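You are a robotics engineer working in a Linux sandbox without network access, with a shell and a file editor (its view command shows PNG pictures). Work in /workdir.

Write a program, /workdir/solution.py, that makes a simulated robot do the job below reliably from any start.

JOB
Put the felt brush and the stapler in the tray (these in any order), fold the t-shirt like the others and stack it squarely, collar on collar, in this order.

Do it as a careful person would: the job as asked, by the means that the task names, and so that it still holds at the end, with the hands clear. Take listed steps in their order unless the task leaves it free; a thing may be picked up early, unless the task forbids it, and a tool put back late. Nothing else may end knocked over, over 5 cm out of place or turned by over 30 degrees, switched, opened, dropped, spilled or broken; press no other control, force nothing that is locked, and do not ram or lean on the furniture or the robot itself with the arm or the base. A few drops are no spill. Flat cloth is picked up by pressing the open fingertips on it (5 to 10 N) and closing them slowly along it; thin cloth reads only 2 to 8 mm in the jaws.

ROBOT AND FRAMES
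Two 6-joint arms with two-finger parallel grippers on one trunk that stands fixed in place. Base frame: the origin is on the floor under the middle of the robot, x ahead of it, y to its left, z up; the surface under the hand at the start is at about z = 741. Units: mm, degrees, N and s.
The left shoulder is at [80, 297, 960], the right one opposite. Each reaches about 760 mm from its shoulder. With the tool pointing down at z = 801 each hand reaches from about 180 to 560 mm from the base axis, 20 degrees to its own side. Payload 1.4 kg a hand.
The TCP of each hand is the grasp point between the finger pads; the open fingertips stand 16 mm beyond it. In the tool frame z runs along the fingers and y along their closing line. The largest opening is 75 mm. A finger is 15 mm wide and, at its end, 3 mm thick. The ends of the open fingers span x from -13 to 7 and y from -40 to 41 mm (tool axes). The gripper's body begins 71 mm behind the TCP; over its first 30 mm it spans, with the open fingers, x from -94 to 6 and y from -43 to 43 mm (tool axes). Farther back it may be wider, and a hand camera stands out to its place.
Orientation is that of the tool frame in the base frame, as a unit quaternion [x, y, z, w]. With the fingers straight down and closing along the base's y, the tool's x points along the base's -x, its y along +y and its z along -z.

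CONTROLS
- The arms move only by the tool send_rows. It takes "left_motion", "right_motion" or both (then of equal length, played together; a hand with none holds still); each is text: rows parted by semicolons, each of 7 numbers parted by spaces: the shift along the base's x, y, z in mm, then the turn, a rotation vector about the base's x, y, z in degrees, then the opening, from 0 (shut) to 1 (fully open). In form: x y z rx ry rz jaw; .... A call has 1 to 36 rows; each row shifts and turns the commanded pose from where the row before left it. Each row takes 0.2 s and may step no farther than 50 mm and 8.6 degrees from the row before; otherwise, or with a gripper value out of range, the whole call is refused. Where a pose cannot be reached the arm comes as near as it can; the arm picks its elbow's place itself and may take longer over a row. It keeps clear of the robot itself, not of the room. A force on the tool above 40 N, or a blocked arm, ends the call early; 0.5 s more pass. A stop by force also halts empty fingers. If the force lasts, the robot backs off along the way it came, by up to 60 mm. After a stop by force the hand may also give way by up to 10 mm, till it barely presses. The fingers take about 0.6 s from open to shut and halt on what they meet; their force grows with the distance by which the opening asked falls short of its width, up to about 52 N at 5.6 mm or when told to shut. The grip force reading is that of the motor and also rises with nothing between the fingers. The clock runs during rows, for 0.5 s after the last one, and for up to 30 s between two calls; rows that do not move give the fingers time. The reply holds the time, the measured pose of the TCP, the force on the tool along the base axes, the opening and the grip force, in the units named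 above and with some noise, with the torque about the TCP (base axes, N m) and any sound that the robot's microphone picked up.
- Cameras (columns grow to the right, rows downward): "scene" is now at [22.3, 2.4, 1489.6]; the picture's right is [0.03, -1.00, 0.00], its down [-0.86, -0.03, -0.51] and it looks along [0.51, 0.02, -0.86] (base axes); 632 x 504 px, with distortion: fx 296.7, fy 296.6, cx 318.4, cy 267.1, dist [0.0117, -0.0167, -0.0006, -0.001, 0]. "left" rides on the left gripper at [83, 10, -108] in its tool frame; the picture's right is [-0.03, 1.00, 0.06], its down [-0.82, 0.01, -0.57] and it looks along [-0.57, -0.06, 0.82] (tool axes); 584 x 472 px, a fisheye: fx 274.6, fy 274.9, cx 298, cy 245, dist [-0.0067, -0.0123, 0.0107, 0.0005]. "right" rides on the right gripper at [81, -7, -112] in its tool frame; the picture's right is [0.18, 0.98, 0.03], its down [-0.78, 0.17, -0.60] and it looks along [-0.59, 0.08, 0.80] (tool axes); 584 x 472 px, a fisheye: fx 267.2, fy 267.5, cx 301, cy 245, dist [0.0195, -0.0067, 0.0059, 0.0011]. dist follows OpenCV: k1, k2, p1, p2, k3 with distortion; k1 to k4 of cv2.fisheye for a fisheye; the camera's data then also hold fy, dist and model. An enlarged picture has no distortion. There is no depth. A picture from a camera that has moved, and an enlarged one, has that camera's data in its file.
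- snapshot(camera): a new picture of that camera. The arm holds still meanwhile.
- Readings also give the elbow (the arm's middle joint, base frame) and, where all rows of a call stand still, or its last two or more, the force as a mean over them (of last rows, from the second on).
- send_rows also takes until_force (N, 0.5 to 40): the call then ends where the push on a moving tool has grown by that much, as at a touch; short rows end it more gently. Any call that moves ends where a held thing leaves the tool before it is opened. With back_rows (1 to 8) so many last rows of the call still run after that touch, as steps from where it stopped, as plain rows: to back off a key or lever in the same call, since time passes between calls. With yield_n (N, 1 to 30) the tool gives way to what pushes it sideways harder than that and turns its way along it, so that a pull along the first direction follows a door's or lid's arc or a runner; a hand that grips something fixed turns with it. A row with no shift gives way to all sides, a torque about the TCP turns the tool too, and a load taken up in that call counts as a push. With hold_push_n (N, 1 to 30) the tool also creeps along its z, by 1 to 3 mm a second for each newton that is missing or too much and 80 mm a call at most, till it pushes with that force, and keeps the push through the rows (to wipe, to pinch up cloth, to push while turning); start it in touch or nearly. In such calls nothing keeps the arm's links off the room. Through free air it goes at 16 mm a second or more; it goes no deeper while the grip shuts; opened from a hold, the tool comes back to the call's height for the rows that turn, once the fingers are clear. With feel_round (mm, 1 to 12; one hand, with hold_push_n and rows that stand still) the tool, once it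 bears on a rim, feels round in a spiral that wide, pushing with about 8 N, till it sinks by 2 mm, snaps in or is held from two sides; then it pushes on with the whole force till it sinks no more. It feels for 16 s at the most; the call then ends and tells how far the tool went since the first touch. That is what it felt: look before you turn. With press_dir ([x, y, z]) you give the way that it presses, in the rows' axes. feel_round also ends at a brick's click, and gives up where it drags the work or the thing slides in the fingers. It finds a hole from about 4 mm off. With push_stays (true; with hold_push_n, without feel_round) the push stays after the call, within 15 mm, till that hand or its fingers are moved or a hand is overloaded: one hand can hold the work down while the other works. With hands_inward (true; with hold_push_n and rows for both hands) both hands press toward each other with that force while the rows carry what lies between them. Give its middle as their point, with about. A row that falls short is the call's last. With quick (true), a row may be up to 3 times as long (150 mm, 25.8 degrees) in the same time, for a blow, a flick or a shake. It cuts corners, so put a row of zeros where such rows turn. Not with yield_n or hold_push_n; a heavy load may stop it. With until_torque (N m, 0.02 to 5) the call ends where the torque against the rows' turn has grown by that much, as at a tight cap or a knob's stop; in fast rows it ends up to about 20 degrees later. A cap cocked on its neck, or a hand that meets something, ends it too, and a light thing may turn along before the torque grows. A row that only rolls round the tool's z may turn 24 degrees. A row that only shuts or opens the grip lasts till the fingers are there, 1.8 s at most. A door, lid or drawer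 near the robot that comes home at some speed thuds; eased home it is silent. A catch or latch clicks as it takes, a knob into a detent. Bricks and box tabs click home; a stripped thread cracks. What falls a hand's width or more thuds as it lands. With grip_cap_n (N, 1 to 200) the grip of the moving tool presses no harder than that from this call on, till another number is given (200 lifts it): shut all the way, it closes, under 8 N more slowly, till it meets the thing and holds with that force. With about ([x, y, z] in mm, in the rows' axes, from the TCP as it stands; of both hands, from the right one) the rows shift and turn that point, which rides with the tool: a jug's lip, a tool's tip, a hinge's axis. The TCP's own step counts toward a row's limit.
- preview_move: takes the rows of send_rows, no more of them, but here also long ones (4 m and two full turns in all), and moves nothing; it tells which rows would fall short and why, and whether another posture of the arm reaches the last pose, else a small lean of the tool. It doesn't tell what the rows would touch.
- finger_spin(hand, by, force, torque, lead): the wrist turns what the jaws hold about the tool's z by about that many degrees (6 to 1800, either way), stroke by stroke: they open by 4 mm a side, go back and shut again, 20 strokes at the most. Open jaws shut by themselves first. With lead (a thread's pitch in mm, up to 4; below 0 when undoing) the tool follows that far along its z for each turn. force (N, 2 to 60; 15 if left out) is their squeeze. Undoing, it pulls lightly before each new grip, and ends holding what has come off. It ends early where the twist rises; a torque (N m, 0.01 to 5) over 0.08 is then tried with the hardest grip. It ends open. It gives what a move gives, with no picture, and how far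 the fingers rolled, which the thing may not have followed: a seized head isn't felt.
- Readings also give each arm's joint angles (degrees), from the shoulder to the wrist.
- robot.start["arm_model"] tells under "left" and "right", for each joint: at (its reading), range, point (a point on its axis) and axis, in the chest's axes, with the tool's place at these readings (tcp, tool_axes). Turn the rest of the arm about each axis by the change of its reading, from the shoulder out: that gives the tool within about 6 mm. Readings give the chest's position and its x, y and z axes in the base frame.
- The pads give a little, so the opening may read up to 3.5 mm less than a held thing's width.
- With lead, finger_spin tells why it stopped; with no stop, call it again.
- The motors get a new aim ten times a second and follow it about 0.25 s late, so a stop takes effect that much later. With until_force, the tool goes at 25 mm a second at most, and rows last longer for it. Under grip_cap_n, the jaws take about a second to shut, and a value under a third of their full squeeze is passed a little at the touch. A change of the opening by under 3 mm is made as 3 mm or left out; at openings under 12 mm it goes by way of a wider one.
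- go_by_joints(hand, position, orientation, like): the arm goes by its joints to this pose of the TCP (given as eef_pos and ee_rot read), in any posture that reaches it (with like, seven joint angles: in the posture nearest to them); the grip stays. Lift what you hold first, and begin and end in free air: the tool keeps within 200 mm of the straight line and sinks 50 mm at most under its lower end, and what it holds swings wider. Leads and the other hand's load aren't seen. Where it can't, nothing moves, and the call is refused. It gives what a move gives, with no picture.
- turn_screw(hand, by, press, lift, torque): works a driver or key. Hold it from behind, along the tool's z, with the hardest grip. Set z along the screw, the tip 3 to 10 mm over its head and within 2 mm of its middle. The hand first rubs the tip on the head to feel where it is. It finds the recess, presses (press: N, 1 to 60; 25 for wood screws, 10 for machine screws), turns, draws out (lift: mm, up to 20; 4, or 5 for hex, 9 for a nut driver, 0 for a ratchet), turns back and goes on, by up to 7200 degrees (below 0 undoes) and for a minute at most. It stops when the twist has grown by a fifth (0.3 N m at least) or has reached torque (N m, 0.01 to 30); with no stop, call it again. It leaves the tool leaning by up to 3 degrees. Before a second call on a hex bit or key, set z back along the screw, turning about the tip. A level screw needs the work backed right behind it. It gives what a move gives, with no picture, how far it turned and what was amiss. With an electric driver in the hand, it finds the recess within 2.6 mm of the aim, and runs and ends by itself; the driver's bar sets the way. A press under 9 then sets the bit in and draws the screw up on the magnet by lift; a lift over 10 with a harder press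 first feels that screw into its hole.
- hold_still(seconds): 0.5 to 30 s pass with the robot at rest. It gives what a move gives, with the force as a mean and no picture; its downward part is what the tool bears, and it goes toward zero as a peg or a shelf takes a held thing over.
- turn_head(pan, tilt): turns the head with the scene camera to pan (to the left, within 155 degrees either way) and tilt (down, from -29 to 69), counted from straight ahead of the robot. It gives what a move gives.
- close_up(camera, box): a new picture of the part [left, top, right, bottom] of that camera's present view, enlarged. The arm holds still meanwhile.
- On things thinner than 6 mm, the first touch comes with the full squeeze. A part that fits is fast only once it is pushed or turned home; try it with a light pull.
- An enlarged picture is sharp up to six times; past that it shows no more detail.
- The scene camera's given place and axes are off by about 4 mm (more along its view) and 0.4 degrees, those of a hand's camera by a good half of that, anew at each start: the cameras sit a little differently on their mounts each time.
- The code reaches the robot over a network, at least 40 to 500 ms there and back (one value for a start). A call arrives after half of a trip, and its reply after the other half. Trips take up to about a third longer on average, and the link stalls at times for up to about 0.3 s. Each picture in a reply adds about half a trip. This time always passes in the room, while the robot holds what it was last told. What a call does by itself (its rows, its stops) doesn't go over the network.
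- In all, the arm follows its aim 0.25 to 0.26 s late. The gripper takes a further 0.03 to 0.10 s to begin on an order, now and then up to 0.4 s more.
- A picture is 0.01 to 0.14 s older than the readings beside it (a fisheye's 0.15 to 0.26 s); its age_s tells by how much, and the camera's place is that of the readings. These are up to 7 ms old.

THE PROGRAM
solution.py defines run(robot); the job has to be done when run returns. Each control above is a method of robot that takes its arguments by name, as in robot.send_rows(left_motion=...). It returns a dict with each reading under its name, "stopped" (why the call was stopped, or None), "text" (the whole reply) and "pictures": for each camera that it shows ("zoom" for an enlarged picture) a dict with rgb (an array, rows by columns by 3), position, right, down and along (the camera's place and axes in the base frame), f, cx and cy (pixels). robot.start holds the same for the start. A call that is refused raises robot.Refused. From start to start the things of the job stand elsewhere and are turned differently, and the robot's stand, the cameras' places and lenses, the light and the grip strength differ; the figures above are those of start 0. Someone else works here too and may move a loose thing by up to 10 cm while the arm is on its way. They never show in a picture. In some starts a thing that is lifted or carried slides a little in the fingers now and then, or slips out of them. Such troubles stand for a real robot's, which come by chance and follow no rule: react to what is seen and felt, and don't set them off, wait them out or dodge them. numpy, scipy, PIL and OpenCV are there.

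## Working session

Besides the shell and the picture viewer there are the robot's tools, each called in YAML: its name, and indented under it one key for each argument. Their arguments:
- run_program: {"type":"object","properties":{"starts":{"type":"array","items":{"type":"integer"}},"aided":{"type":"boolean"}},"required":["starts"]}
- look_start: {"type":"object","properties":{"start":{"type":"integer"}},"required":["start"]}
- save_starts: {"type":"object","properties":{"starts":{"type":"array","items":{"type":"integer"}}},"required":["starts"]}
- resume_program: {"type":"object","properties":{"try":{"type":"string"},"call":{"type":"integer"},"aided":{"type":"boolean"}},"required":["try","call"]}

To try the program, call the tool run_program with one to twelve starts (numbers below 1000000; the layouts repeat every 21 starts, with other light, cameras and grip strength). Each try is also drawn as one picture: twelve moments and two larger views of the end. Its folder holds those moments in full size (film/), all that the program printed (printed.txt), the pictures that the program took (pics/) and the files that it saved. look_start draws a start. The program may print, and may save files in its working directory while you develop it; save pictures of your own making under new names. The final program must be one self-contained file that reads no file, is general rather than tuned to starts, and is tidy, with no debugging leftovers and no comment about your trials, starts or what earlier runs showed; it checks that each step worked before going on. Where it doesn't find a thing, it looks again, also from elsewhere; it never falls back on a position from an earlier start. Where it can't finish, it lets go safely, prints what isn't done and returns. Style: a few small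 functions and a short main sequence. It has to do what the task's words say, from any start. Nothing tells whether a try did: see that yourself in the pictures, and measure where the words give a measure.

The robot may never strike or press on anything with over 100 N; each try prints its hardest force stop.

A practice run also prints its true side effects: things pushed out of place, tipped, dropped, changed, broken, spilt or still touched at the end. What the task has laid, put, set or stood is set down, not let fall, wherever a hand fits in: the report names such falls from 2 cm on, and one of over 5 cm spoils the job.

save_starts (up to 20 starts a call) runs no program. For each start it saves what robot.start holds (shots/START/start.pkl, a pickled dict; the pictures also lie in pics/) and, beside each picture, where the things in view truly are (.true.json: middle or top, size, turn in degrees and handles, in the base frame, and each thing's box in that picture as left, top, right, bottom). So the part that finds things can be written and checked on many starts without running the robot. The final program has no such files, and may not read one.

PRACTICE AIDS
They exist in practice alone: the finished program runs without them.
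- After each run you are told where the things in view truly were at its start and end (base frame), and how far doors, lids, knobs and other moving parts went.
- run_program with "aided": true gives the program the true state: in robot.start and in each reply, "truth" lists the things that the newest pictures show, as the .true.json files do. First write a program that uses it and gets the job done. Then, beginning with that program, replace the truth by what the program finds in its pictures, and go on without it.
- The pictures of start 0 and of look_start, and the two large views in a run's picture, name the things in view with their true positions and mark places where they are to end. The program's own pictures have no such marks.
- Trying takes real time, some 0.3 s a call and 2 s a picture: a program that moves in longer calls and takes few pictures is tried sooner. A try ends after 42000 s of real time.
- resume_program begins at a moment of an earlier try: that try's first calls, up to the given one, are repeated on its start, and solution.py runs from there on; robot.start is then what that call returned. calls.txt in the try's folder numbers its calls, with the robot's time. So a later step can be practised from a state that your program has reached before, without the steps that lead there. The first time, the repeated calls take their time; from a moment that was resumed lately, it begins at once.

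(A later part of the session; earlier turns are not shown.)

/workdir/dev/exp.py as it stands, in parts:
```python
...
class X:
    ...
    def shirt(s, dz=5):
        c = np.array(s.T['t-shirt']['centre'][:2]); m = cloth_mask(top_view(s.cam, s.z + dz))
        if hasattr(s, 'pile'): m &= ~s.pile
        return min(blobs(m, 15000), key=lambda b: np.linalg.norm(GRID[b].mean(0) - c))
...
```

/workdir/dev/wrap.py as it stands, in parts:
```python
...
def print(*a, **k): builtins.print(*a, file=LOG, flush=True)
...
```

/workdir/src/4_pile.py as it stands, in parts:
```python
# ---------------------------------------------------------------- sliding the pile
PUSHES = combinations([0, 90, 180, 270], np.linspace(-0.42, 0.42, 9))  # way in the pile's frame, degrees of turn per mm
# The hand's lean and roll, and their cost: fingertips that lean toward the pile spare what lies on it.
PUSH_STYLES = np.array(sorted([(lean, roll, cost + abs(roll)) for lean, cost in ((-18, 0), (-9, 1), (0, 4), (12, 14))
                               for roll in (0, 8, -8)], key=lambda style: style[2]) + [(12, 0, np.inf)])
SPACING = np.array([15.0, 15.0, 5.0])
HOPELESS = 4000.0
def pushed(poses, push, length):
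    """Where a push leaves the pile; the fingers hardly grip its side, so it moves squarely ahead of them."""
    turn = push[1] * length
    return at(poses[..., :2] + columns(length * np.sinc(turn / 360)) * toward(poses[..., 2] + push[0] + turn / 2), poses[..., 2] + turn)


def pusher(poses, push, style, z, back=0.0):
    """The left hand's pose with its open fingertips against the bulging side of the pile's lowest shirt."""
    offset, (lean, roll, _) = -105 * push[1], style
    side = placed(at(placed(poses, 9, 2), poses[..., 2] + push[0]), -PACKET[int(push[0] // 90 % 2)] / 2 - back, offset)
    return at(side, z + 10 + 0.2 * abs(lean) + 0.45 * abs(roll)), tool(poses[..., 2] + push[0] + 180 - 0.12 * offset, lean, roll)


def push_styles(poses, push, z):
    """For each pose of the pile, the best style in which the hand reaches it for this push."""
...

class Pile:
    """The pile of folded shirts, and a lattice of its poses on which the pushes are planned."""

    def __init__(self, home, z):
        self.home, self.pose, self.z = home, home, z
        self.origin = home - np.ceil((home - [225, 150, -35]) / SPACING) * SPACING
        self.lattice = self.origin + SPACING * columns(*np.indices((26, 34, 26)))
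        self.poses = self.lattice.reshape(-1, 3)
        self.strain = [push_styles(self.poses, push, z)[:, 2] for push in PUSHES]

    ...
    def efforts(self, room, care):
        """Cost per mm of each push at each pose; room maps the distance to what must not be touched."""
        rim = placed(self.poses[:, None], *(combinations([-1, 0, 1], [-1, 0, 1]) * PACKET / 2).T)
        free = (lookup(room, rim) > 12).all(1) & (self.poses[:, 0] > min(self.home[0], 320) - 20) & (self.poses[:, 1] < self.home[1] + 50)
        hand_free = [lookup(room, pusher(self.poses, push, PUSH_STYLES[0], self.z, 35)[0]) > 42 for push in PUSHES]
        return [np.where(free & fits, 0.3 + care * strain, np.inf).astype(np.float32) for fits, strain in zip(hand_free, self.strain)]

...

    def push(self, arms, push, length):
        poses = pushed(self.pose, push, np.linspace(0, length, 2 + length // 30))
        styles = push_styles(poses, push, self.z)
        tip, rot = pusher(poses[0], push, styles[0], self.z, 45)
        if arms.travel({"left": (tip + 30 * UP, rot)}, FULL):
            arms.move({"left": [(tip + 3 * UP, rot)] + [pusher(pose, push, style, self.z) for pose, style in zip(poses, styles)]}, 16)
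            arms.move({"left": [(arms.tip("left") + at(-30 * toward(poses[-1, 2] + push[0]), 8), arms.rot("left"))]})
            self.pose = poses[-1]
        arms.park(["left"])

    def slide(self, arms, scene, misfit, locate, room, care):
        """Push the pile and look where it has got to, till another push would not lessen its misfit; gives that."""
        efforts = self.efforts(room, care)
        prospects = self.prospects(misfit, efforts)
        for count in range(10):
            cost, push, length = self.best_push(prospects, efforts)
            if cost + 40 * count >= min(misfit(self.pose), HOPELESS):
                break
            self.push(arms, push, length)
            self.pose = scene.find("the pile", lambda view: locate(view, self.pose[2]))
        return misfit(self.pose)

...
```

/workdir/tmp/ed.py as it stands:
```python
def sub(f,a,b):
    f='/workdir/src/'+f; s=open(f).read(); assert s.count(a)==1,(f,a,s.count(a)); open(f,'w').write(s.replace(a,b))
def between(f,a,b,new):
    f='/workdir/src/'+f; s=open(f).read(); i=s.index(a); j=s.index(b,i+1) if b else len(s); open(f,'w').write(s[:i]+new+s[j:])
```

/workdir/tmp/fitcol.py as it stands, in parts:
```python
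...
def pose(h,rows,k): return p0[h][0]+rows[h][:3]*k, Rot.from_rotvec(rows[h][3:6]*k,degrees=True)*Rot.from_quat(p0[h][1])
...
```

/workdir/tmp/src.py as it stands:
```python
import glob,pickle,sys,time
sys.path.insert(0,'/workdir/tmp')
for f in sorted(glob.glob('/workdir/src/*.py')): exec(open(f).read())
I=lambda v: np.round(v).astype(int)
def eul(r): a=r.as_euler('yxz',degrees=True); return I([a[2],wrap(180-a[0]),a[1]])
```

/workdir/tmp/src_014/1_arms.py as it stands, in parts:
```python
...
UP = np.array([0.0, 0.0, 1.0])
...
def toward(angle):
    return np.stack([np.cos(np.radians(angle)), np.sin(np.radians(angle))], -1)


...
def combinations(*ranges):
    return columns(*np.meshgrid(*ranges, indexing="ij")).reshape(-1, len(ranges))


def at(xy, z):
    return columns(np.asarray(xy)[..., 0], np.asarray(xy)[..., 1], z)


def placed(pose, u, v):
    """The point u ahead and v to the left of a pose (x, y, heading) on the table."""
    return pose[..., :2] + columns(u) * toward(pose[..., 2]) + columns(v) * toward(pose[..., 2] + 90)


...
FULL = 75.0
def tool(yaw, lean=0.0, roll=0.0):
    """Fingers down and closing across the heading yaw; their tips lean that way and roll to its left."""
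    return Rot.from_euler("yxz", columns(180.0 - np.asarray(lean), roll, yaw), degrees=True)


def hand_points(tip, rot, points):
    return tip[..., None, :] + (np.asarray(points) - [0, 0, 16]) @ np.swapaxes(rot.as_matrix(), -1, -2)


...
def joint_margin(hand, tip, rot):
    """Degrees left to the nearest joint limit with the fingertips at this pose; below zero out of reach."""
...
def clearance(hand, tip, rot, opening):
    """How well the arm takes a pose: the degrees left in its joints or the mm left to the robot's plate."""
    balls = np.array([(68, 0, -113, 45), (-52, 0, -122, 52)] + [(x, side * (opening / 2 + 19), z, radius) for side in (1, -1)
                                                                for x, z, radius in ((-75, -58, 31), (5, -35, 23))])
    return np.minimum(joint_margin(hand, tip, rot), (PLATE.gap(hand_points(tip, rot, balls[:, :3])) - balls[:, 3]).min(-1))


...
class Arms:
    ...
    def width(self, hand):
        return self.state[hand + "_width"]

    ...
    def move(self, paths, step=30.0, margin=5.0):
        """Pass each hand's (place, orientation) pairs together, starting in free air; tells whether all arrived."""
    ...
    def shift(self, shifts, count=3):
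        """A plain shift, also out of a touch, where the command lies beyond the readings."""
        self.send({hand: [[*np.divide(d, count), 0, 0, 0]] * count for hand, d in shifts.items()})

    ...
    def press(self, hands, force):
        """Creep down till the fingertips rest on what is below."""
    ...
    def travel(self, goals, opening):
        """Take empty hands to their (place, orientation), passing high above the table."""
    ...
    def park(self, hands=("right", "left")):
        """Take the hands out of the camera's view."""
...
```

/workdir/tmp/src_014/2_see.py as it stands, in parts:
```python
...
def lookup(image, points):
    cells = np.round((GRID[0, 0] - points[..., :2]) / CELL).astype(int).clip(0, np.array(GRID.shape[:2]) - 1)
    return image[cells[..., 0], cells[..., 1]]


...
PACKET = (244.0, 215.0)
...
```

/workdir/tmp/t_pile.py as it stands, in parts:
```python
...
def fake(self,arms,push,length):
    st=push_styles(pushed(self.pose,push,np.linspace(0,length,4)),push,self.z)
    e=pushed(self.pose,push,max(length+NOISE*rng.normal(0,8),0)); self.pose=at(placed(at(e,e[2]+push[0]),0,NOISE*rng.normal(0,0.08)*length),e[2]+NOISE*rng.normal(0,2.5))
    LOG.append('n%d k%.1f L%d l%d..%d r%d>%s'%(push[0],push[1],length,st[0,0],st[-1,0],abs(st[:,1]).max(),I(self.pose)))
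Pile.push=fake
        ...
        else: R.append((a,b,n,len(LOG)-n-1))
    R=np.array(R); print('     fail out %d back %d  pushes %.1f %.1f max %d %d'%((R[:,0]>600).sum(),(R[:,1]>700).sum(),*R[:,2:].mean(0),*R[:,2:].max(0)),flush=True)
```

run_program:
  starts: [126,133,134,147,154,155,168,175,176]
  aided: true

```text
start 126: the program ran to its end; ended at 271 s after 152 calls; force stops 0; side effects: shop pile was pushed out of place; picture: runs/015_start126/film.png
truly, at the start (base frame, mm): felt brush middle [469.0, -278.0, 758.0], turned 26.0 degrees; tray top [276.0, -249.0, 746.0], turned 84.0 degrees; stapler middle [596.0, 554.0, 756.0], turned -151.0 degrees; t-shirt middle [444.0, 127.0, 744.0], its own corners (two of the hem, then the upper outer ends) [[192.0, 322.0, 743.0], [333.0, 53.0, 763.0], [549.0, -156.0, 743.0], [585.0, 391.0, 743.0]], the middle of its top edge [663.0, 110.0, 743.0], 98% lying open; folded t-shirt middle [331.0, 526.0, 772.0], turned -85.0 degrees; folded t-shirt middle [343.0, 537.0, 751.0], turned -88.0 degrees; tray middle [276.0, -249.0, 756.0], turned -96.0 degrees; stapler arm middle [595.0, 553.0, 780.0], turned to -0.0 degrees (shut 0.0, open 9.0)
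truly, at the end (base frame, mm): felt brush middle [469.0, -278.0, 758.0], turned 26.0 degrees; tray top [276.0, -249.0, 746.0], turned 84.0 degrees; stapler middle [615.0, 550.0, 756.0], turned -141.0 degrees; t-shirt middle [444.0, 127.0, 744.0], its own corners (two of the hem, then the upper outer ends) [[192.0, 322.0, 743.0], [333.0, 53.0, 763.0], [549.0, -156.0, 743.0], [585.0, 391.0, 743.0]], the middle of its top edge [663.0, 110.0, 743.0], 98% lying open; folded t-shirt middle [435.0, 560.0, 772.0], turned -99.0 degrees; folded t-shirt middle [433.0, 546.0, 751.0], turned -95.0 degrees; tray middle [276.0, -249.0, 756.0], turned -96.0 degrees
truly, parts that move: stapler arm turns from 0 (shut) to 9 (open) degrees: -0 at the start, -0 to -0 on the way, -0 at the end

start 133: the program ran to its end; ended at 327 s after 187 calls; force stops 0; side effects: shop pile was pushed out of place; shop pile hangs over the edge; picture: runs/015_start133/film.png
truly, at the start (base frame, mm): felt brush middle [557.0, -233.0, 762.0], turned -146.0 degrees; tray top [318.0, -298.0, 751.0], turned 96.0 degrees; stapler middle [529.0, 527.0, 763.0], turned -107.0 degrees; t-shirt middle [445.0, 109.0, 750.0], its own corners (two of the hem, then the upper outer ends) [[176.0, 267.0, 748.0], [202.0, -98.0, 748.0], [622.0, -94.0, 747.0], [558.0, 382.0, 748.0]], the middle of its top edge [652.0, 122.0, 771.0], 96% lying open; folded t-shirt middle [327.0, 517.0, 777.0], turned -78.0 degrees; folded t-shirt middle [338.0, 530.0, 756.0], turned -80.0 degrees; tray middle [318.0, -298.0, 761.0], turned -84.0 degrees; stapler arm middle [529.0, 525.0, 790.0], turned to -0.0 degrees (shut 0.0, open 9.0)
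truly, at the end (base frame, mm): felt brush middle [557.0, -233.0, 762.0], turned -146.0 degrees; tray top [318.0, -298.0, 751.0], turned 96.0 degrees; stapler middle [529.0, 526.0, 763.0], turned -108.0 degrees; t-shirt middle [445.0, 109.0, 750.0], its own corners (two of the hem, then the upper outer ends) [[176.0, 267.0, 748.0], [202.0, -98.0, 749.0], [622.0, -95.0, 748.0], [558.0, 382.0, 749.0]], the middle of its top edge [650.0, 124.0, 774.0], 96% lying open; folded t-shirt middle [164.0, 426.0, 729.0], turned -115.0 degrees; folded t-shirt middle [112.0, 402.0, 777.0], turned -121.0 degrees; tray middle [318.0, -298.0, 761.0], turned -84.0 degrees; stapler arm middle [529.0, 525.0, 790.0], turned to -0.0 degrees (shut 0.0, open 9.0)
truly, parts that move: stapler arm turns from 0 (shut) to 9 (open) degrees: -0 at the start, -0 to -0 on the way, -0 at the end

start 134: the program ran to its end; ended at 134 s after 92 calls; force stops 0; side effects: shop pile was pushed out of place; picture: runs/015_start134/film.png
truly, at the start (base frame, mm): felt brush middle [532.0, -222.0, 750.0], turned 85.0 degrees; tray top [312.0, -240.0, 737.0], turned 85.0 degrees; stapler middle [679.0, 580.0, 748.0], turned -128.0 degrees; t-shirt middle [464.0, 131.0, 735.0], its own corners (two of the hem, then the upper outer ends) [[222.0, 335.0, 734.0], [193.0, -29.0, 735.0], [574.0, -146.0, 734.0], [568.0, 284.0, 761.0]], the middle of its top edge [686.0, 119.0, 734.0], 100% lying open; folded t-shirt middle [354.0, 572.0, 763.0], turned -95.0 degrees; folded t-shirt middle [363.0, 572.0, 742.0], turned -98.0 degrees; tray middle [312.0, -240.0, 746.0], turned -95.0 degrees
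truly, at the end (base frame, mm): felt brush middle [532.0, -222.0, 750.0], turned 85.0 degrees; tray top [312.0, -240.0, 737.0], turned 85.0 degrees; stapler middle [679.0, 580.0, 748.0], turned -128.0 degrees; t-shirt middle [464.0, 131.0, 735.0], its own corners (two of the hem, then the upper outer ends) [[222.0, 335.0, 734.0], [193.0, -29.0, 735.0], [574.0, -146.0, 734.0], [568.0, 284.0, 761.0]], the middle of its top edge [686.0, 119.0, 734.0], 100% lying open; folded t-shirt middle [381.0, 695.0, 763.0], turned -81.0 degrees; folded t-shirt middle [391.0, 692.0, 742.0], turned -84.0 degrees; tray middle [312.0, -240.0, 746.0], turned -95.0 degrees
truly, parts that move: stapler arm turns from 0 (shut) to 9 (open) degrees: -0 at the start, -0 to -0 on the way, -0 at the end

start 147: the program ran to its end; ended at 292 s after 159 calls; force stops 1, the hardest at 41 N; side effects: shop pile was pushed out of place; shop pile was pushed out of place; shop pile hangs over the edge; picture: runs/015_start147/film.png
truly, at the start (base frame, mm): felt brush middle [469.0, -277.0, 758.0], turned 26.0 degrees; tray top [276.0, -249.0, 746.0], turned 84.0 degrees; stapler middle [596.0, 554.0, 756.0], turned -151.0 degrees; t-shirt middle [444.0, 127.0, 744.0], its own corners (two of the hem, then the upper outer ends) [[192.0, 322.0, 743.0], [333.0, 53.0, 763.0], [549.0, -156.0, 743.0], [585.0, 391.0, 743.0]], the middle of its top edge [663.0, 110.0, 743.0], 98% lying open; folded t-shirt middle [331.0, 526.0, 772.0], turned -85.0 degrees; folded t-shirt middle [343.0, 537.0, 751.0], turned -88.0 degrees; tray middle [276.0, -249.0, 756.0], turned -96.0 degrees; stapler arm middle [595.0, 554.0, 780.0], turned to -0.0 degrees (shut 0.0, open 9.0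)
truly, at the end (base frame, mm): felt brush middle [469.0, -277.0, 758.0], turned 26.0 degrees; tray top [276.0, -249.0, 746.0], turned 84.0 degrees; stapler middle [601.0, 554.0, 756.0], turned -149.0 degrees; t-shirt middle [444.0, 127.0, 744.0], its own corners (two of the hem, then the upper outer ends) [[192.0, 322.0, 743.0], [333.0, 53.0, 763.0], [549.0, -156.0, 743.0], [585.0, 391.0, 743.0]], the middle of its top edge [663.0, 110.0, 743.0], 98% lying open; folded t-shirt middle [423.0, 615.0, 751.0], turned -87.0 degrees; folded t-shirt middle [464.0, 656.0, 772.0], turned -93.0 degrees; tray middle [276.0, -249.0, 756.0], turned -96.0 degrees
truly, parts that move: stapler arm turns from 0 (shut) to 9 (open) degrees: -0 at the start, -0 to -0 on the way, -0 at the end

start 154: the program ran to its end; ended at 303 s after 182 calls; force stops 0; side effects: shop pile was pushed out of place; picture: runs/015_start154/film.png
truly, at the start (base frame, mm): felt brush middle [557.0, -233.0, 762.0], turned -146.0 degrees; tray top [318.0, -298.0, 751.0], turned 96.0 degrees; stapler middle [529.0, 526.0, 763.0], turned -107.0 degrees; t-shirt middle [445.0, 108.0, 750.0], its own corners (two of the hem, then the upper outer ends) [[176.0, 267.0, 748.0], [202.0, -98.0, 748.0], [622.0, -94.0, 747.0], [558.0, 382.0, 748.0]], the middle of its top edge [652.0, 122.0, 771.0], 96% lying open; folded t-shirt middle [327.0, 517.0, 777.0], turned -78.0 degrees; folded t-shirt middle [338.0, 530.0, 756.0], turned -80.0 degrees; stapler arm middle [529.0, 525.0, 790.0], turned to -0.0 degrees (shut 0.0, open 9.0); tray middle [318.0, -298.0, 761.0], turned -84.0 degrees
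truly, at the end (base frame, mm): felt brush middle [557.0, -233.0, 762.0], turned -146.0 degrees; tray top [318.0, -298.0, 751.0], turned 96.0 degrees; stapler middle [529.0, 526.0, 763.0], turned -107.0 degrees; t-shirt middle [445.0, 109.0, 750.0], its own corners (two of the hem, then the upper outer ends) [[177.0, 267.0, 748.0], [202.0, -98.0, 750.0], [622.0, -95.0, 748.0], [558.0, 382.0, 749.0]], the middle of its top edge [650.0, 124.0, 774.0], 96% lying open; folded t-shirt middle [345.0, 465.0, 777.0], turned -101.0 degrees; folded t-shirt middle [351.0, 454.0, 756.0], turned -91.0 degrees; tray middle [318.0, -298.0, 761.0], turned -84.0 degrees; stapler arm middle [529.0, 525.0, 790.0], turned to -0.0 degrees (shut 0.0, open 9.0)
truly, parts that move: stapler arm turns from 0 (shut) to 9 (open) degrees: -0 at the start, -0 to -0 on the way, -0 at the end

start 155: the program ran to its end; ended at 152 s after 102 calls; force stops 0; side effects: shop pile was pushed out of place; shop pile hangs over the edge; picture: runs/015_start155/film.png
truly, at the start (base frame, mm): felt brush middle [532.0, -222.0, 750.0], turned 85.0 degrees; tray top [312.0, -240.0, 737.0], turned 85.0 degrees; stapler middle [679.0, 580.0, 748.0], turned -128.0 degrees; t-shirt middle [464.0, 131.0, 735.0], its own corners (two of the hem, then the upper outer ends) [[222.0, 335.0, 734.0], [193.0, -29.0, 735.0], [574.0, -146.0, 734.0], [568.0, 284.0, 761.0]], the middle of its top edge [686.0, 119.0, 734.0], 100% lying open; folded t-shirt middle [354.0, 572.0, 763.0], turned -95.0 degrees; folded t-shirt middle [363.0, 572.0, 742.0], turned -98.0 degrees; tray middle [312.0, -240.0, 746.0], turned -95.0 degrees; stapler arm middle [679.0, 579.0, 774.0], turned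 to -0.0 degrees (shut 0.0, open 9.0)
truly, at the end (base frame, mm): felt brush middle [532.0, -222.0, 750.0], turned 85.0 degrees; tray top [312.0, -240.0, 737.0], turned 85.0 degrees; stapler middle [679.0, 580.0, 748.0], turned -128.0 degrees; t-shirt middle [464.0, 131.0, 735.0], its own corners (two of the hem, then the upper outer ends) [[222.0, 335.0, 734.0], [193.0, -29.0, 735.0], [574.0, -146.0, 734.0], [568.0, 284.0, 761.0]], the middle of its top edge [686.0, 119.0, 734.0], 100% lying open; folded t-shirt middle [379.0, 732.0, 763.0], turned -81.0 degrees; folded t-shirt middle [392.0, 718.0, 703.0], turned -84.0 degrees; tray middle [312.0, -240.0, 746.0], turned -95.0 degrees
truly, parts that move: stapler arm turns from 0 (shut) to 9 (open) degrees: -0 at the start, -0 to -0 on the way, -0 at the end

start 168: the program ran to its end; ended at 277 s after 152 calls; force stops 0; side effects: shop pile was pushed out of place; shop pile was pushed out of place; shop pile hangs over the edge; picture: runs/015_start168/film.png
truly, at the start (base frame, mm): felt brush middle [469.0, -277.0, 758.0], turned 26.0 degrees; tray top [276.0, -249.0, 746.0], turned 84.0 degrees; stapler middle [596.0, 554.0, 756.0], turned -151.0 degrees; t-shirt middle [444.0, 127.0, 744.0], its own corners (two of the hem, then the upper outer ends) [[192.0, 322.0, 743.0], [333.0, 53.0, 763.0], [549.0, -156.0, 743.0], [585.0, 391.0, 743.0]], the middle of its top edge [663.0, 110.0, 743.0], 98% lying open; folded t-shirt middle [331.0, 526.0, 772.0], turned -85.0 degrees; folded t-shirt middle [343.0, 537.0, 751.0], turned -88.0 degrees; tray middle [276.0, -249.0, 756.0], turned -96.0 degrees; stapler arm middle [595.0, 554.0, 780.0], turned to -0.0 degrees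 (shut 0.0, open 9.0)
truly, at the end (base frame, mm): felt brush middle [469.0, -277.0, 758.0], turned 26.0 degrees; tray top [276.0, -249.0, 746.0], turned 84.0 degrees; stapler middle [597.0, 554.0, 756.0], turned -150.0 degrees; t-shirt middle [444.0, 127.0, 744.0], its own corners (two of the hem, then the upper outer ends) [[192.0, 322.0, 743.0], [333.0, 53.0, 763.0], [549.0, -156.0, 743.0], [585.0, 391.0, 743.0]], the middle of its top edge [663.0, 110.0, 743.0], 98% lying open; folded t-shirt middle [433.0, 689.0, 751.0], turned -84.0 degrees; tray middle [276.0, -249.0, 756.0], turned -96.0 degrees; folded t-shirt middle [462.0, 724.0, 772.0], turned -88.0 degrees
truly, parts that move: stapler arm turns from 0 (shut) to 9 (open) degrees: -0 at the start, -0 to -0 on the way, -0 at the end

start 175: the program ran to its end; ended at 267 s after 141 calls; force stops 2, the hardest at 58 N; side effects: shop pile was pushed out of place; shop pile was pushed out of place; shop pile hangs over the edge; picture: runs/015_start175/film.png
truly, at the start (base frame, mm): felt brush middle [557.0, -233.0, 762.0], turned -146.0 degrees; tray top [318.0, -298.0, 751.0], turned 96.0 degrees; stapler middle [529.0, 527.0, 763.0], turned -107.0 degrees; t-shirt middle [445.0, 109.0, 750.0], its own corners (two of the hem, then the upper outer ends) [[176.0, 267.0, 748.0], [202.0, -98.0, 748.0], [622.0, -94.0, 747.0], [558.0, 382.0, 748.0]], the middle of its top edge [652.0, 122.0, 771.0], 96% lying open; tray middle [318.0, -298.0, 761.0], turned -84.0 degrees; folded t-shirt middle [327.0, 517.0, 777.0], turned -78.0 degrees; folded t-shirt middle [338.0, 530.0, 756.0], turned -80.0 degrees; stapler arm middle [529.0, 525.0, 790.0], turned to -0.0 degrees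 (shut 0.0, open 9.0)
truly, at the end (base frame, mm): felt brush middle [557.0, -233.0, 762.0], turned -146.0 degrees; tray top [318.0, -298.0, 751.0], turned 96.0 degrees; stapler middle [529.0, 527.0, 763.0], turned -107.0 degrees; t-shirt middle [445.0, 109.0, 750.0], its own corners (two of the hem, then the upper outer ends) [[176.0, 267.0, 748.0], [202.0, -98.0, 748.0], [622.0, -94.0, 747.0], [558.0, 382.0, 748.0]], the middle of its top edge [652.0, 122.0, 771.0], 96% lying open; folded t-shirt middle [341.0, 668.0, 720.0], turned -75.0 degrees; folded t-shirt middle [372.0, 709.0, 778.0], turned -78.0 degrees; tray middle [318.0, -298.0, 761.0], turned -84.0 degrees; stapler arm middle [529.0, 525.0, 790.0], turned to -0.0 degrees (shut 0.0, open 9.0)
truly, parts that move: stapler arm turns from 0 (shut) to 9 (open) degrees: -0 at the start, -0 to -0 on the way, -0 at the end

start 176: the program ran to its end; ended at 174 s after 106 calls; force stops 0; side effects: shop pile tipped; shop pile tipped; shop pile on the floor; shop pile on the floor; shop pile was pushed out of place; shop pile was pushed out of place; picture: runs/015_start176/film.png
truly, at the start (base frame, mm): felt brush middle [531.0, -222.0, 750.0], turned 85.0 degrees; tray top [312.0, -240.0, 737.0], turned 85.0 degrees; stapler middle [680.0, 580.0, 748.0], turned -128.0 degrees; t-shirt middle [465.0, 131.0, 735.0], its own corners (two of the hem, then the upper outer ends) [[222.0, 334.0, 734.0], [193.0, -29.0, 735.0], [574.0, -146.0, 734.0], [568.0, 283.0, 761.0]], the middle of its top edge [686.0, 119.0, 734.0], 100% lying open; folded t-shirt middle [355.0, 572.0, 763.0], turned -95.0 degrees; tray middle [312.0, -240.0, 746.0], turned -95.0 degrees; folded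 t-shirt middle [364.0, 572.0, 742.0], turned -98.0 degrees
truly, at the end (base frame, mm): felt brush middle [531.0, -222.0, 750.0], turned 85.0 degrees; tray top [312.0, -240.0, 737.0], turned 85.0 degrees; stapler middle [680.0, 580.0, 748.0], turned -128.0 degrees; t-shirt middle [465.0, 131.0, 735.0], its own corners (two of the hem, then the upper outer ends) [[222.0, 334.0, 734.0], [193.0, -29.0, 735.0], [574.0, -146.0, 734.0], [568.0, 283.0, 761.0]], the middle of its top edge [686.0, 119.0, 734.0], 100% lying open; tray middle [312.0, -240.0, 746.0], turned -95.0 degrees
truly, parts that move: stapler arm turns from 0 (shut) to 9 (open) degrees: -0 at the start, -0 to -0 on the way, -0 at the end
```

```bash
cd /workdir && python3 - <<'E'
import glob,re
for d in sorted(glob.glob('runs/015*')):
    rows={}
    for l in open(d+'/log.txt'):
        if l.startswith('RES'):
            v=list(map(int,re.findall(r'-?\d+',l.replace('z1','').replace('z2',''))))
            rows.setdefault(v[2],[]).append('h%d:t%d z%d/%d F%d m%s%s'%(v[1],v[3],v[4],v[5],v[6],'/'.join(map(str,v[7:])),'!' if 'STOP' in l else '')); lean=v[0]
    for n in rows: print(d[-3:],lean,'n%d'%n,' | '.join(rows[n]))
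E
```

```text
126 0 n270 h6:t7 z11/8 F-1 m48/53 | h1:t6 z6/0 F0 m43/45
126 0 n90 h6:t1 z9/6 F0 m41/37 | h1:t2 z4/1 F4 m33/30 | h-4:t2 z0/1 F8 m22/19 | h10:t2 z13/14 F2 m36/33 | h14:t2 z15/18 F1 m24/21
126 0 n0 h6:t9 z8/6 F0 m22/18 | h1:t8 z3/0 F2 m54/52 | h-4:t8 z0/-2 F3 m27/24
133 0 n270 h6:t6 z11/5 F-1 m56/61 | h1:t5 z7/1 F1 m48/49 | h-4:t4 z2/1 F3 m32/37 | h10:t4 z12/12 F0 m44/40 | h14:t5 z14/18 F1 m37/34 | h18:t4 z19/20 F-1 m40/4
133 0 n90 h6:t8 z8/6 F1 m37/32 | h1:t8 z4/2 F4 m28/25 | h-4:t9 z0/-2 F17 m18/14
133 0 n180 h1:t29 z3/-1 F0 m28/8 | h-4:t14 z3/-6 F-1 m51/51 | h10:t5 z14/9 F0 m46/48 | h14:t5 z15/21 F7 m15/16 | h18:t5 z19/23 F10 m22/23
134 0 n0 h6:t-3 z8/3 F1 m43/40
134 0 n90 h1:t-3 z4/1 F1 m44/41 | h-4:t-3 z1/1 F6 m35/36 | h10:t-3 z12/17 F4 m42/36
147 -9 n270 h6:t8 z9/11 F0 m46/51
147 -9 n90 h6:t0 z8/7 F3 m39/34 | h1:t1 z3/2 F5 m32/32 | h-4:t1 z1/0 F10 m19/19 | h10:t1 z13/15 F3 m34/29 | h14:t2 z16/22 F0 m32/16 | h18:t3 z20/22 F3 m31/7
147 -9 n0 h6:t11 z8/4 F0 m20/17! | h1:t11 z5/-1 F3 m42/40 | h-4:t11 z0/-3 F12 m11/14 | h18:t12 z19/21 F0 m47/3
154 -9 n270 h6:t3 z10/5 F0 m59/63 | h1:t3 z8/1 F0 m47/50 | h-4:t3 z4/0 F3 m33/35 | h10:t3 z16/11 F1 m44/47 | h14:t2 z17/22 F0 m41/22 | h18:t2 z21/22 F1 m43/15
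154 -9 n90 h6:t7 z8/5 F0 m37/32 | h1:t8 z3/2 F2 m35/36 | h-4:t8 z0/-1 F12 m19/17 | h10:t8 z13/10 F-1 m41/43 | h14:t8 z17/13 F0 m41/21 | h18:t10 z18/17 F2 m43/9
154 -9 n0 h18:t10 z18/18 F-1 m5/3
155 -9 n90 h6:t-2 z9/8 F2 m34/32 | h1:t-1 z4/1 F1 m42/47 | h-4:t-1 z2/0 F6 m33/33 | h10:t-2 z11/16 F4 m47/27
155 -9 n0 h6:t-1 z10/4 F2 m42/44
168 -18 n90 h6:t-2 z8/5 F0 m37/32 | h1:t-1 z4/4 F4 m29/29 | h-4:t1 z0/4 F6 m29/29 | h10:t1 z15/13 F3 m35/27 | h14:t2 z15/20 F2 m32/20 | h18:t3 z18/24 F2 m29/7
168 -18 n0 h6:t14 z8/5 F0 m47/46 | h1:t14 z2/1 F0 m21/21 | h-4:t14 z1/-1 F5 m25/24 | h18:t15 z21/21 F1 m47/6
175 -18 n90 h6:t10 z10/4 F2 m32/27 | h1:t11 z4/4 F5 m28/26 | h-4:t12 z0/0 F0 m24/24 | h10:t12 z13/12 F1 m29/25 | h14:t14 z15/19 F2 m30/23 | h18:t15 z18/24 F3 m27/1
175 -18 n0 h1:t15 z3/0 F0 m6/5! | h-4:t15 z0/1 F2 m0/0! | h10:t15 z12/13 F2 m39/34 | h18:t16 z17/21 F-2 m44/0
176 -18 n90 h6:t-1 z8/10 F5 m43/36 | h1:t-1 z2/7 F5 m42/46 | h-4:t0 z1/1 F7 m46/47 | h10:t0 z12/17 F-1 m
176 -18 n0 h6:t0 z10/3 F1 m35/36 | h1:t-1 z5/-1 F0 m23/24
```

```bash
cd /workdir && for s in 147 175; do grep -B4 "stopped in" runs/015_start$s/log.txt | sed 's/ t[-0-9.]* r[0-9]* / /; s/(the readings.*//; s/, the hardest at .. N//' | cut -c1-200; done; grep -B6 "RES.*n 0 " runs/015_start168/log.txt | head -7 | cut -c1-120; python3 - <<'E'
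exec(open('/workdir/tmp/src.py').read())
for t,r in (([283,489,751],(129,-21,-1)),([300,134,744],(-144,-21,-2)),([359,287,744],(32,46,0))):
    t=np.array(t,float); print(joint_margin('left',t,tool(*r)),clearance('left',t,tool(*r),75))
E
grep -B2 "stopped in" runs/014_start1{05,19}/log.txt | grep "#" | cut -c1-140;  grep -B1 "stopped in row 6" runs/014_start120/log.txt | cut -c1-140
```

```text
  #46 send_ | l n3 [190 523 752] R(-179,-9,-1) F[0 1 2] w74.9 
  #47 send_ | l n3 [189 522 751] R(-179,-9,-1) F[-1 -2  8] w74.9 
  #48 send_ | l n2 [188 520 767] R(-179,-9,-0) F[ 1  0 -2] w74.9 
  #49 send_ | l n1 [188 521 759] R(-179,-9,-0) F[-1 -1  2] w74.9 
  #50 send_ | l n5 [225 519 755] R(-179,-13,-6) F[ 0 -1  0] w74.9 left hand : row 5 (row 5: joint 6 at its end (1 is at the shoulder); short by 9.0 mm and 2.0 degrees)  stopped in row 5 (left hand): t
  #48 send_ | l n3 [173 541 758] R(-165,-18,-0) F[-3 -3  9] w74.8 
  #49 send_ | l n3 [173 541 758] R(-165,-18,-0) F[-2 -2  7] w74.8 
  #50 send_ | l n2 [173 539 776] R(-165,-18,0) F[ 0  0 -1] w75.0 
  #51 send_ | l n2 [173 543 761] R(-165,-18,-0) F[0 0 1] w75.0 
  #52 send_ | l n5 [186 545 758] R(-165,-23,-5) F[0 0 0] w75.0 left hand : row 3 (row 3: joint 6 at its end (1 is at the shoulder); short by 6.0 mm and 0.0 degrees)  stopped in row 3 (left hand): the 
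--
  #71 send_ | l n3 [169 568 760] R(-166,-18,-0) F[-2  0  1] w75.0 
  #72 send_ | l n3 [169 568 758] R(-166,-18,-1) F[-4 -3 10] w74.8 
  #73 send_ | l n2 [169 566 773] R(-166,-18,0) F[ 0  1 -2] w75.0 
  #74 send_ | l n2 [170 569 758] R(-166,-18,-0) F[-1 -2  5] w75.0 
  #75 send_ | l n5 [173 569 758] R(-161,-19,-4) F[-1  0  2] w75.0 left hand : row 4 (row 4: joint 6 at its end (1 is at the shoulder); short by 9.0 mm and 2.0 degrees)  stopped in row 4 (left hand): t
  #38 t73.3 r58 send_ | l n3 [184 552 755] R(-174,-18,-0) F[-3 -2  7] w74.9 
  #39 t74.4 r59 send_ | l n2 [184 549 770] R(-174,-18,-0) F[ 0  1 -2] w74.9 
  #40 t75.3 r60 send_ | l n1 [183 551 763] R(-174,-18,0) F[ 0 -1  1] w74.9 
  #41 t77.0 r63 send_ | l n5 [248 556 759] R(-174,-22,-6) F[-2 -1  0] w74.9 
  #42 t78.1 r64 send_ | l n2 [223 552 767] R(-174,-19,-1) F[-1 -2 -2] w74.9 
  #43 t83.8 r68 send_ | l n25 [171 559 945] R(60,-1,-0) F[0 0 0] w45.1 
RES lean -18 h 6 n 0 touch 14 z1 8 z2 5 Fz 0 moved [47, 46] 
50.73407515774353 50.73407515774353
30.150286032991147 8.575491917921738
17.81151790648437 17.81151790648437
runs/014_start105/log.txt-  #81 t186.3 r800 send_ | l n19 [270 499 781] R(129,-21,-1) F[0 0 2] w74.9 
runs/014_start105/log.txt:  #82 t188.3 r802 send_ | l n18 [283 489 751] R(129,-21,-1) F[ 1 -1  0] w74.9 , the hardest at 40 N stopped in row
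runs/014_start119/log.txt-  #111 t252.4 r2190 send_ | l n22 [322 135 773] R(58,46,10) F[-1  0  1] w75.0 
runs/014_start119/log.txt:  #112 t256.5 r2270 send_ | l n17 [359 287 744] R(32,46,0) F[-1  0  1] w75.0 , the hardest at 40 N stopped in row 
  #95 t231.6 r1097 send_ | l n1 [291 131 776] R(-143,-20,-8) F[0 1 2] w74.8 
  #96 t233.7 r1099 send_ | l n12 [300 134 744] R(-144,-21,-2) F[ 0 -2 -3] w74.8 , the hardest at 40 N stopped in row 6 (left hand): the forc
```

```bash
cd /workdir
cat > tmp/e.py <<'E'
exec(open('/workdir/tmp/ed.py').read())
sub('4_pile.py','self.home[1] + 50','self.home[1] + 25')
between('4_pile.py',"# The hand's lean and roll",'SPACING =','''# The hand's lean and its cost: fingertips that lean toward the pile spare what lies on it.
PUSH_LEANS = np.array([(-16, 0), (-8, 1), (0, 4), (8, 9), (16, 16), (0, np.inf)])
''')
between('4_pile.py','def pusher','class Pile','''def pusher(poses, push, lean, z, back=0.0):
    """The left hand's pose with its open fingertips against the bulging side of the pile's lowest shirt."""
    offset = -105 * push[1]
    side = placed(at(placed(poses, 9, 2), poses[..., 2] + push[0]), -PACKET[int(push[0] // 90 % 2)] / 2 - back, offset)
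    return at(side, z + 4 + 0.15 * abs(lean)), tool(poses[..., 2] + push[0] + 180 - 0.12 * offset, lean)


def push_leans(poses, push, z, margin):
    """For each pose of the pile, the best lean with which the hand reaches it for this push, and its cost."""
    leans = np.tile(PUSH_LEANS[-1], (len(poses), 1))
    for lean in PUSH_LEANS[:-1]:
        waiting = np.flatnonzero(leans[:, 1] == np.inf)
        if len(waiting):
            leans[waiting[clearance("left", *pusher(poses[waiting], push, lean[0], z, 10), FULL) > margin]] = lean
    return leans


''')
sub('4_pile.py','push_styles(self.poses, push, z)[:, 2]','push_leans(self.poses, push, z, 10)[:, 1]')
sub('4_pile.py','PUSH_STYLES[0], self.z, 35','0, self.z, 35')
between('4_pile.py','    def push(self','    def slide','''    def push(self, arms, push, length):
        """The fingertips feel for the table first: only close above it do they meet the lowest shirt."""
        poses = pushed(self.pose, push, np.linspace(0, length, 2 + length // 30))
        leans = push_leans(poses, push, self.z, 4)[:, 0]
        tip, rot = pusher(poses[0], push, leans[0], self.z, 36)
        if arms.travel({"left": (tip + 16 * UP, rot)}, FULL):
            arms.press(["left"], 3)
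            floor = hand_points(arms.tip("left"), arms.rot("left"), combinations([-10, 7], [-40, 40], [16]))[:, 2].min()
            arms.shift({"left": 22 * UP}, 2)
            if floor < self.z + 20:
                arms.move({"left": [pusher(poses[0], push, leans[0], floor, 36)]
                           + [pusher(pose, push, lean, floor) for pose, lean in zip(poses, leans)]}, 16)
                self.pose = poses[-1]
            arms.move({"left": [(arms.tip("left") + at(-30 * toward(self.pose[2] + push[0]), 8), arms.rot("left"))]})
        arms.park(["left"])

''')
s=open('/workdir/src/4_pile.py').read().replace('211','181'); open('/workdir/src/4_pile.py','w').write(s)
s=open('/workdir/tmp/t_pile.py').read().replace("st=push_styles(pushed(self.pose,push,np.linspace(0,length,4)),push,self.z)","st=push_leans(pushed(self.pose,push,np.linspace(0,length,4)),push,self.z,4)").replace(" r%d>",">").replace("abs(st[:,1]).max(),",""); open('/workdir/tmp/t_pile.py','w').write(s)
E
python3 tmp/e.py; (python3 tmp/t_pile.py 0 1 3 4 6 8 9 10 12 > tmp/o1.txt 2>&1 &  python3 tmp/t_pile.py 11 13 14 15 16 17 18 19 20 > tmp/o2.txt 2>&1; wait); cat tmp/o1.txt tmp/o2.txt | sed 's/l-16..-16//g' | cut -c1-330
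```

```text
0 [331 526   5] n270 k0.2 L180 >[403 364  43] n270 k0.1 L50 >[438 329  48] n180 k0.4 L40 l0..-16>[416 296  65] | n90 k-0.4 L145 l0..-16>[338 410   4] n90 k0.0 L115 >[330 525   4] 9
     fail out 0 back 0  pushes 2.9 2.2 max 3 4
1 [382 477  22] n270 k0.1 L170 >[469 332  40] n180 k0.4 L65 l8..-16>[431 280  67] | n0 k-0.1 L90 >[472 360  58] n90 k-0.2 L155 l8..-16>[371 474  25] 9
     fail out 0 back 0  pushes 2.0 2.7 max 3 5
3 [426 479  -7] n270 k0.3 L155 l-8..-16>[471 336  42] n180 k0.3 L80 l8..-16>[425 271  67] | n0 k-0.2 L65 >[457 327  53] n90 k-0.4 L155 l0..-16>[405 464 -12] 9
     fail out 0 back 0  pushes 2.0 2.6 max 3 6
4 [416 357   8] n270 k0.4 L70 >[443 293  37] n0 k0.4 L25 >[461 310  48] n180 k0.3 L50 l0..-16>[433 269  64] | n0 k-0.4 L30 >[449 294  51] n90 k-0.4 L80 l0..-16>[405 359  17] 9
     fail out 0 back 0  pushes 2.7 3.0 max 4 4
6 [405 501  -3] n270 k0.3 L155 l-8..-16>[460 361  46] n180 k0.3 L70 l8..-16>[422 303  68] | n0 k-0.1 L85 >[460 379  59] n90 k-0.4 L145 l0..-16>[394 500  -2] 9
     fail out 0 back 0  pushes 2.0 2.5 max 2 4
8 [354 572  -5] n270 k0.2 L180 l0..-16>[396 400  33] n270 k0.2 L75 >[445 344  49] n180 k0.4 L40 l0..-16>[423 310  65] | n90 k-0.4 L165 l0..-16>[344 444  -4] n90 k0.0 L115 >[352 558  -4] 9
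     fail out 0 back 0  pushes 2.8 2.6 max 3 4
9 [398 513  20] n270 k0.1 L160 >[474 373  37] n180 k0.3 L90 l16..-16>[418 304  65] | n0 k0.0 L130 >[472 422  65] n90 k-0.4 L120 l8..-16>[398 511  15] 9
     fail out 0 back 0  pushes 2.3 2.2 max 5 3
10 [414 384   3] n270 k0.4 L85 >[444 306  39] n180 k0.4 L55 l0..-16>[409 264  62] | n0 k-0.3 L45 >[435 300  48] n270 k-0.4 L15 >[445 290  41] n90 k-0.4 L95 l-8..-16>[411 376   1] 9
     fail out 0 back 0  pushes 2.4 2.7 max 4 4
12 [370 547  -3] n270 k0.3 L175 l0..-16>[440 394  52] n180 k0.2 L80 l8..-16>[401 325  69] | n0 k-0.2 L55 >[426 373  57] n90 k-0.4 L150 l-8..-16>[363 502  -6] n90 k0.1 L45 >[366 547  -1] 9
     fail out 0 back 0  pushes 2.1 2.8 max 3 4
11 [406 369 -20] n270 k0.4 L85 >[403 285  16] n90 k0.4 L45 >[384 326  35] n270 k0.2 L40 >[409 295  43] n0 k0.4 L40 >[434 326  60] | n180 k-0.2 L70 l0..-8>[391 271  45] n270 k-0.3 L45 >[419 235  31] n90 k-0.4 L125 >[409 356 -22] 9
     fail out 0 back 0  pushes 4.2 3.1 max 5 4
13 [417 454  -7] n270 k0.3 L155 >[462 311  42] n180 k0.4 L50 l8..-16>[432 271  63] | n0 k-0.2 L50 >[458 313  52] n90 k-0.4 L150 l0..-16>[408 447 -11] 9
     fail out 0 back 0  pushes 2.1 2.2 max 3 3
14 [471 448   0] n270 k-0.1 L45 l8..0>[469 403  -5] n270 k0.4 L85 >[488 322  31] n180 k0.4 L80 l16..-16>[435 263  65] | n0 k-0.2 L65 >[470 318  51] n270 k-0.4 L45 >[499 284  32] n90 k-0.2 L170 l8..-16>[458 447  -4] 8
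     fail out 0 back 1  pushes 3.3 3.2 max 4 4
15 [352 367  -8] n270 k0.4 L55 >[355 312  15] n90 k0.4 L45 >[337 353  34] n270 k0.1 L55 >[370 309  40] n0 k0.4 L50 >[402 347  61] | n180 k-0.4 L75 l0..-8>[349 295  29] n270 k-0.4 L20 >[358 277  21] n90 k-0.3 L90 >[347 365  -7] 8
     fail out 0 back 0  pushes 5.0 2.8 max 9 4
16 [347 418 -20] n270 k0.4 L50 >[339 369   1] n90 k0.4 L40 >[332 408  18] n270 k0.2 L130 >[399 298  45] n0 k0.4 L35 >[421 326  60] | n180 k-0.3 L85 l0..-8>[363 265  33] n90 k-0.3 L155 >[340 414 -16] 8
     fail out 0 back 0  pushes 4.6 2.3 max 6 3
17 [257 479  -2] n0 k-0.2 L130 >[381 444 -29] n270 k0.4 L150 l-8..-16>[386 302  34] n0 k0.4 L60 >[428 345  59] | n90 k-0.3 L155 l-8..-16>[342 469  10] n180 k-0.2 L85 l0..-16>[258 467  -8] 8
     fail out 0 back 0  pushes 3.8 2.5 max 6 5
18 [494 483 -15] n270 k0.3 L135 l16..-16>[508 352  28] n90 k0.2 L75 l16..8>[465 413  43] n180 k0.2 L105 l16..-16>[404 328  65] | n270 k-0.4 L95 >[470 263  25] n90 k-0.3 L150 l-8..-16>[466 408 -22] n90 k0.1 L75 >[489 480 -14] 9
     fail out 1 back 3  pushes 4.3 3.0 max 7 4
19 [321 465   0] n270 k0.4 L95 >[353 377  40] n270 k0.1 L90 >[416 314  49] n180 k0.4 L35 l-8..-16>[397 284  64] | n90 k-0.4 L170 l-8..-16>[321 424  -7] n90 k0.2 L40 >[323 464   1] 9
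     fail out 0 back 0  pushes 3.0 1.9 max 3 3
20 [313 334   7] n270 k0.3 L45 >[324 290  21] n90 k0.4 L25 >[313 313  32] n270 k0.0 L55 >[342 266  32] n90 k-0.1 L15 >[334 279  30] n270 k-0.4 L20 >[343 261  22] n90 k0.1 L15 >[337 275  23] n90 k-0.1 L15 >[331 289  22] n90 k0.4 L35 >[314 319  36] n270 k-0.1 L55 >[345 273  31] n90 k0.4 L30 >[327 297  43] | n270 k-0.4 L30 >[345 27
     fail out 15 back 0  pushes 9.5 1.6 max 10 2
```

```bash
cd /workdir && cat > tmp/e.py <<'E'
exec(open('/workdir/tmp/ed.py').read())
between('4_pile.py','PUSHES =',"# The hand's lean",'''# A push is its way in the pile's frame, its degrees of turn per mm and the hand's skew. The hand stands open and
# square to the pile; where the wrist cannot roll that far, it pushes shut and askew, which is less certain.
PUSHES = np.vstack([combinations([0, 90, 180, 270], np.linspace(-0.42, 0.42, 9), [0]), combinations([270], [0, 0.15, 0.3], [-40])])
''')
sub('4_pile.py','offset = -105 * push[1]','way, turning, skew = push\n    offset = -turning * (220 if skew else 105)')
sub('4_pile.py','poses[..., 2] + push[0]), -PACKET[int(push[0] // 90 % 2)]','poses[..., 2] + way), -PACKET[int(way // 90 % 2)]')
sub('4_pile.py','tool(poses[..., 2] + push[0] + 180 - 0.12 * offset, lean)','tool(poses[..., 2] + way + 180 + skew - 0.12 * offset, lean)')
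sub('4_pile.py','''        hand_free = [lookup(room, pusher(self.poses, push, 0, self.z, 35)[0]) > 42 for push in PUSHES]
        return [np.where(free & fits, 0.3 + care * strain, np.inf).astype(np.float32) for fits, strain in zip(hand_free, self.strain)]
''','''        return [np.where(free & (lookup(room, pusher(self.poses, push, 0, self.z, 35)[0]) > 42),
                         2 + strain if push[2] else 0.3 + care * strain, np.inf).astype(np.float32)
                for push, strain in zip(PUSHES, self.strain)]
''')
sub('4_pile.py','rot)}, FULL):','rot)}, 0 if push[2] else FULL):')
sub('4_pile.py','combinations([-10, 7], [-40, 40], [16]))','combinations([-10, 7], np.array([-0.5, 0.5]) * arms.width("left"), [16]))')
s=open('/workdir/tmp/t_pile.py').read().replace("print('     fail out %d back %d ","print('     worst',I([R[:,0].max(),(R[:,1].max()/.7)**.5]),'fail out %d back %d ").replace("'n%d k%.1f L%d","'S'*int(push[2]!=0)+'n%d k%.1f L%d"); open('/workdir/tmp/t_pile.py','w').write(s)
E
python3 tmp/e.py; (python3 tmp/t_pile.py 20 15 > tmp/o1.txt 2>&1 &  python3 tmp/t_pile.py 18 14 > tmp/o2.txt 2>&1; wait); cat tmp/o1.txt tmp/o2.txt | sed 's/l-16..-16//g' | cut -c1-330
```

```text
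20 [313 334   7] n270 k0.3 L45 >[324 290  21] n90 k0.4 L25 >[313 313  32] n270 k-0.1 L30 >[328 287  29] n270 k-0.4 L15 >[334 273  22] n90 k0.0 L15 >[329 287  22] n90 k0.4 L30 >[314 314  35] n270 k-0.1 L50 >[341 271  30] n270 k-0.4 L15 >[348 258  23] n90 k0.0 L15 >[342 272  23] n90 k0.0 L20 >[334 290  23] | n90 k-0.3 L45 >[321 33
     worst [118227     22] fail out 9 back 0  pushes 8.4 1.8 max 10 2
15 [352 367  -8] n270 k0.4 L60 >[357 308  17] n90 k0.4 L50 >[334 352  38] n270 k0.0 L55 >[368 308  38] n0 k0.4 L55 >[403 350  61] | n180 k-0.2 L80 l-8..-16>[355 287  44] n270 k-0.2 L40 >[381 256  36] n90 k-0.4 L105 >[356 355  -8] 10
     worst [349  26] fail out 0 back 0  pushes 4.7 2.4 max 6 4
18 [494 483 -15] n270 k0.3 L135 l16..-16>[508 352  28] n90 k0.2 L75 l16..8>[465 413  43] n180 k0.2 L105 l16..-16>[404 328  65] | n270 k-0.4 L95 >[470 263  25] n90 k-0.3 L150 l-8..-16>[466 408 -22] n90 k0.1 L75 >[489 480 -14] 10
     worst [15617   273] fail out 5 back 7  pushes 3.4 2.4 max 5 5
14 [471 448   0] n270 k-0.1 L45 l8..0>[469 403  -5] n270 k0.4 L85 >[488 322  31] n180 k0.4 L80 l16..-16>[435 263  65] | n0 k-0.2 L65 >[470 318  51] n270 k-0.4 L45 >[499 284  32] n90 k-0.2 L170 l8..-16>[458 447  -4] 9
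     worst [171  27] fail out 0 back 0  pushes 3.4 3.4 max 4 5
```

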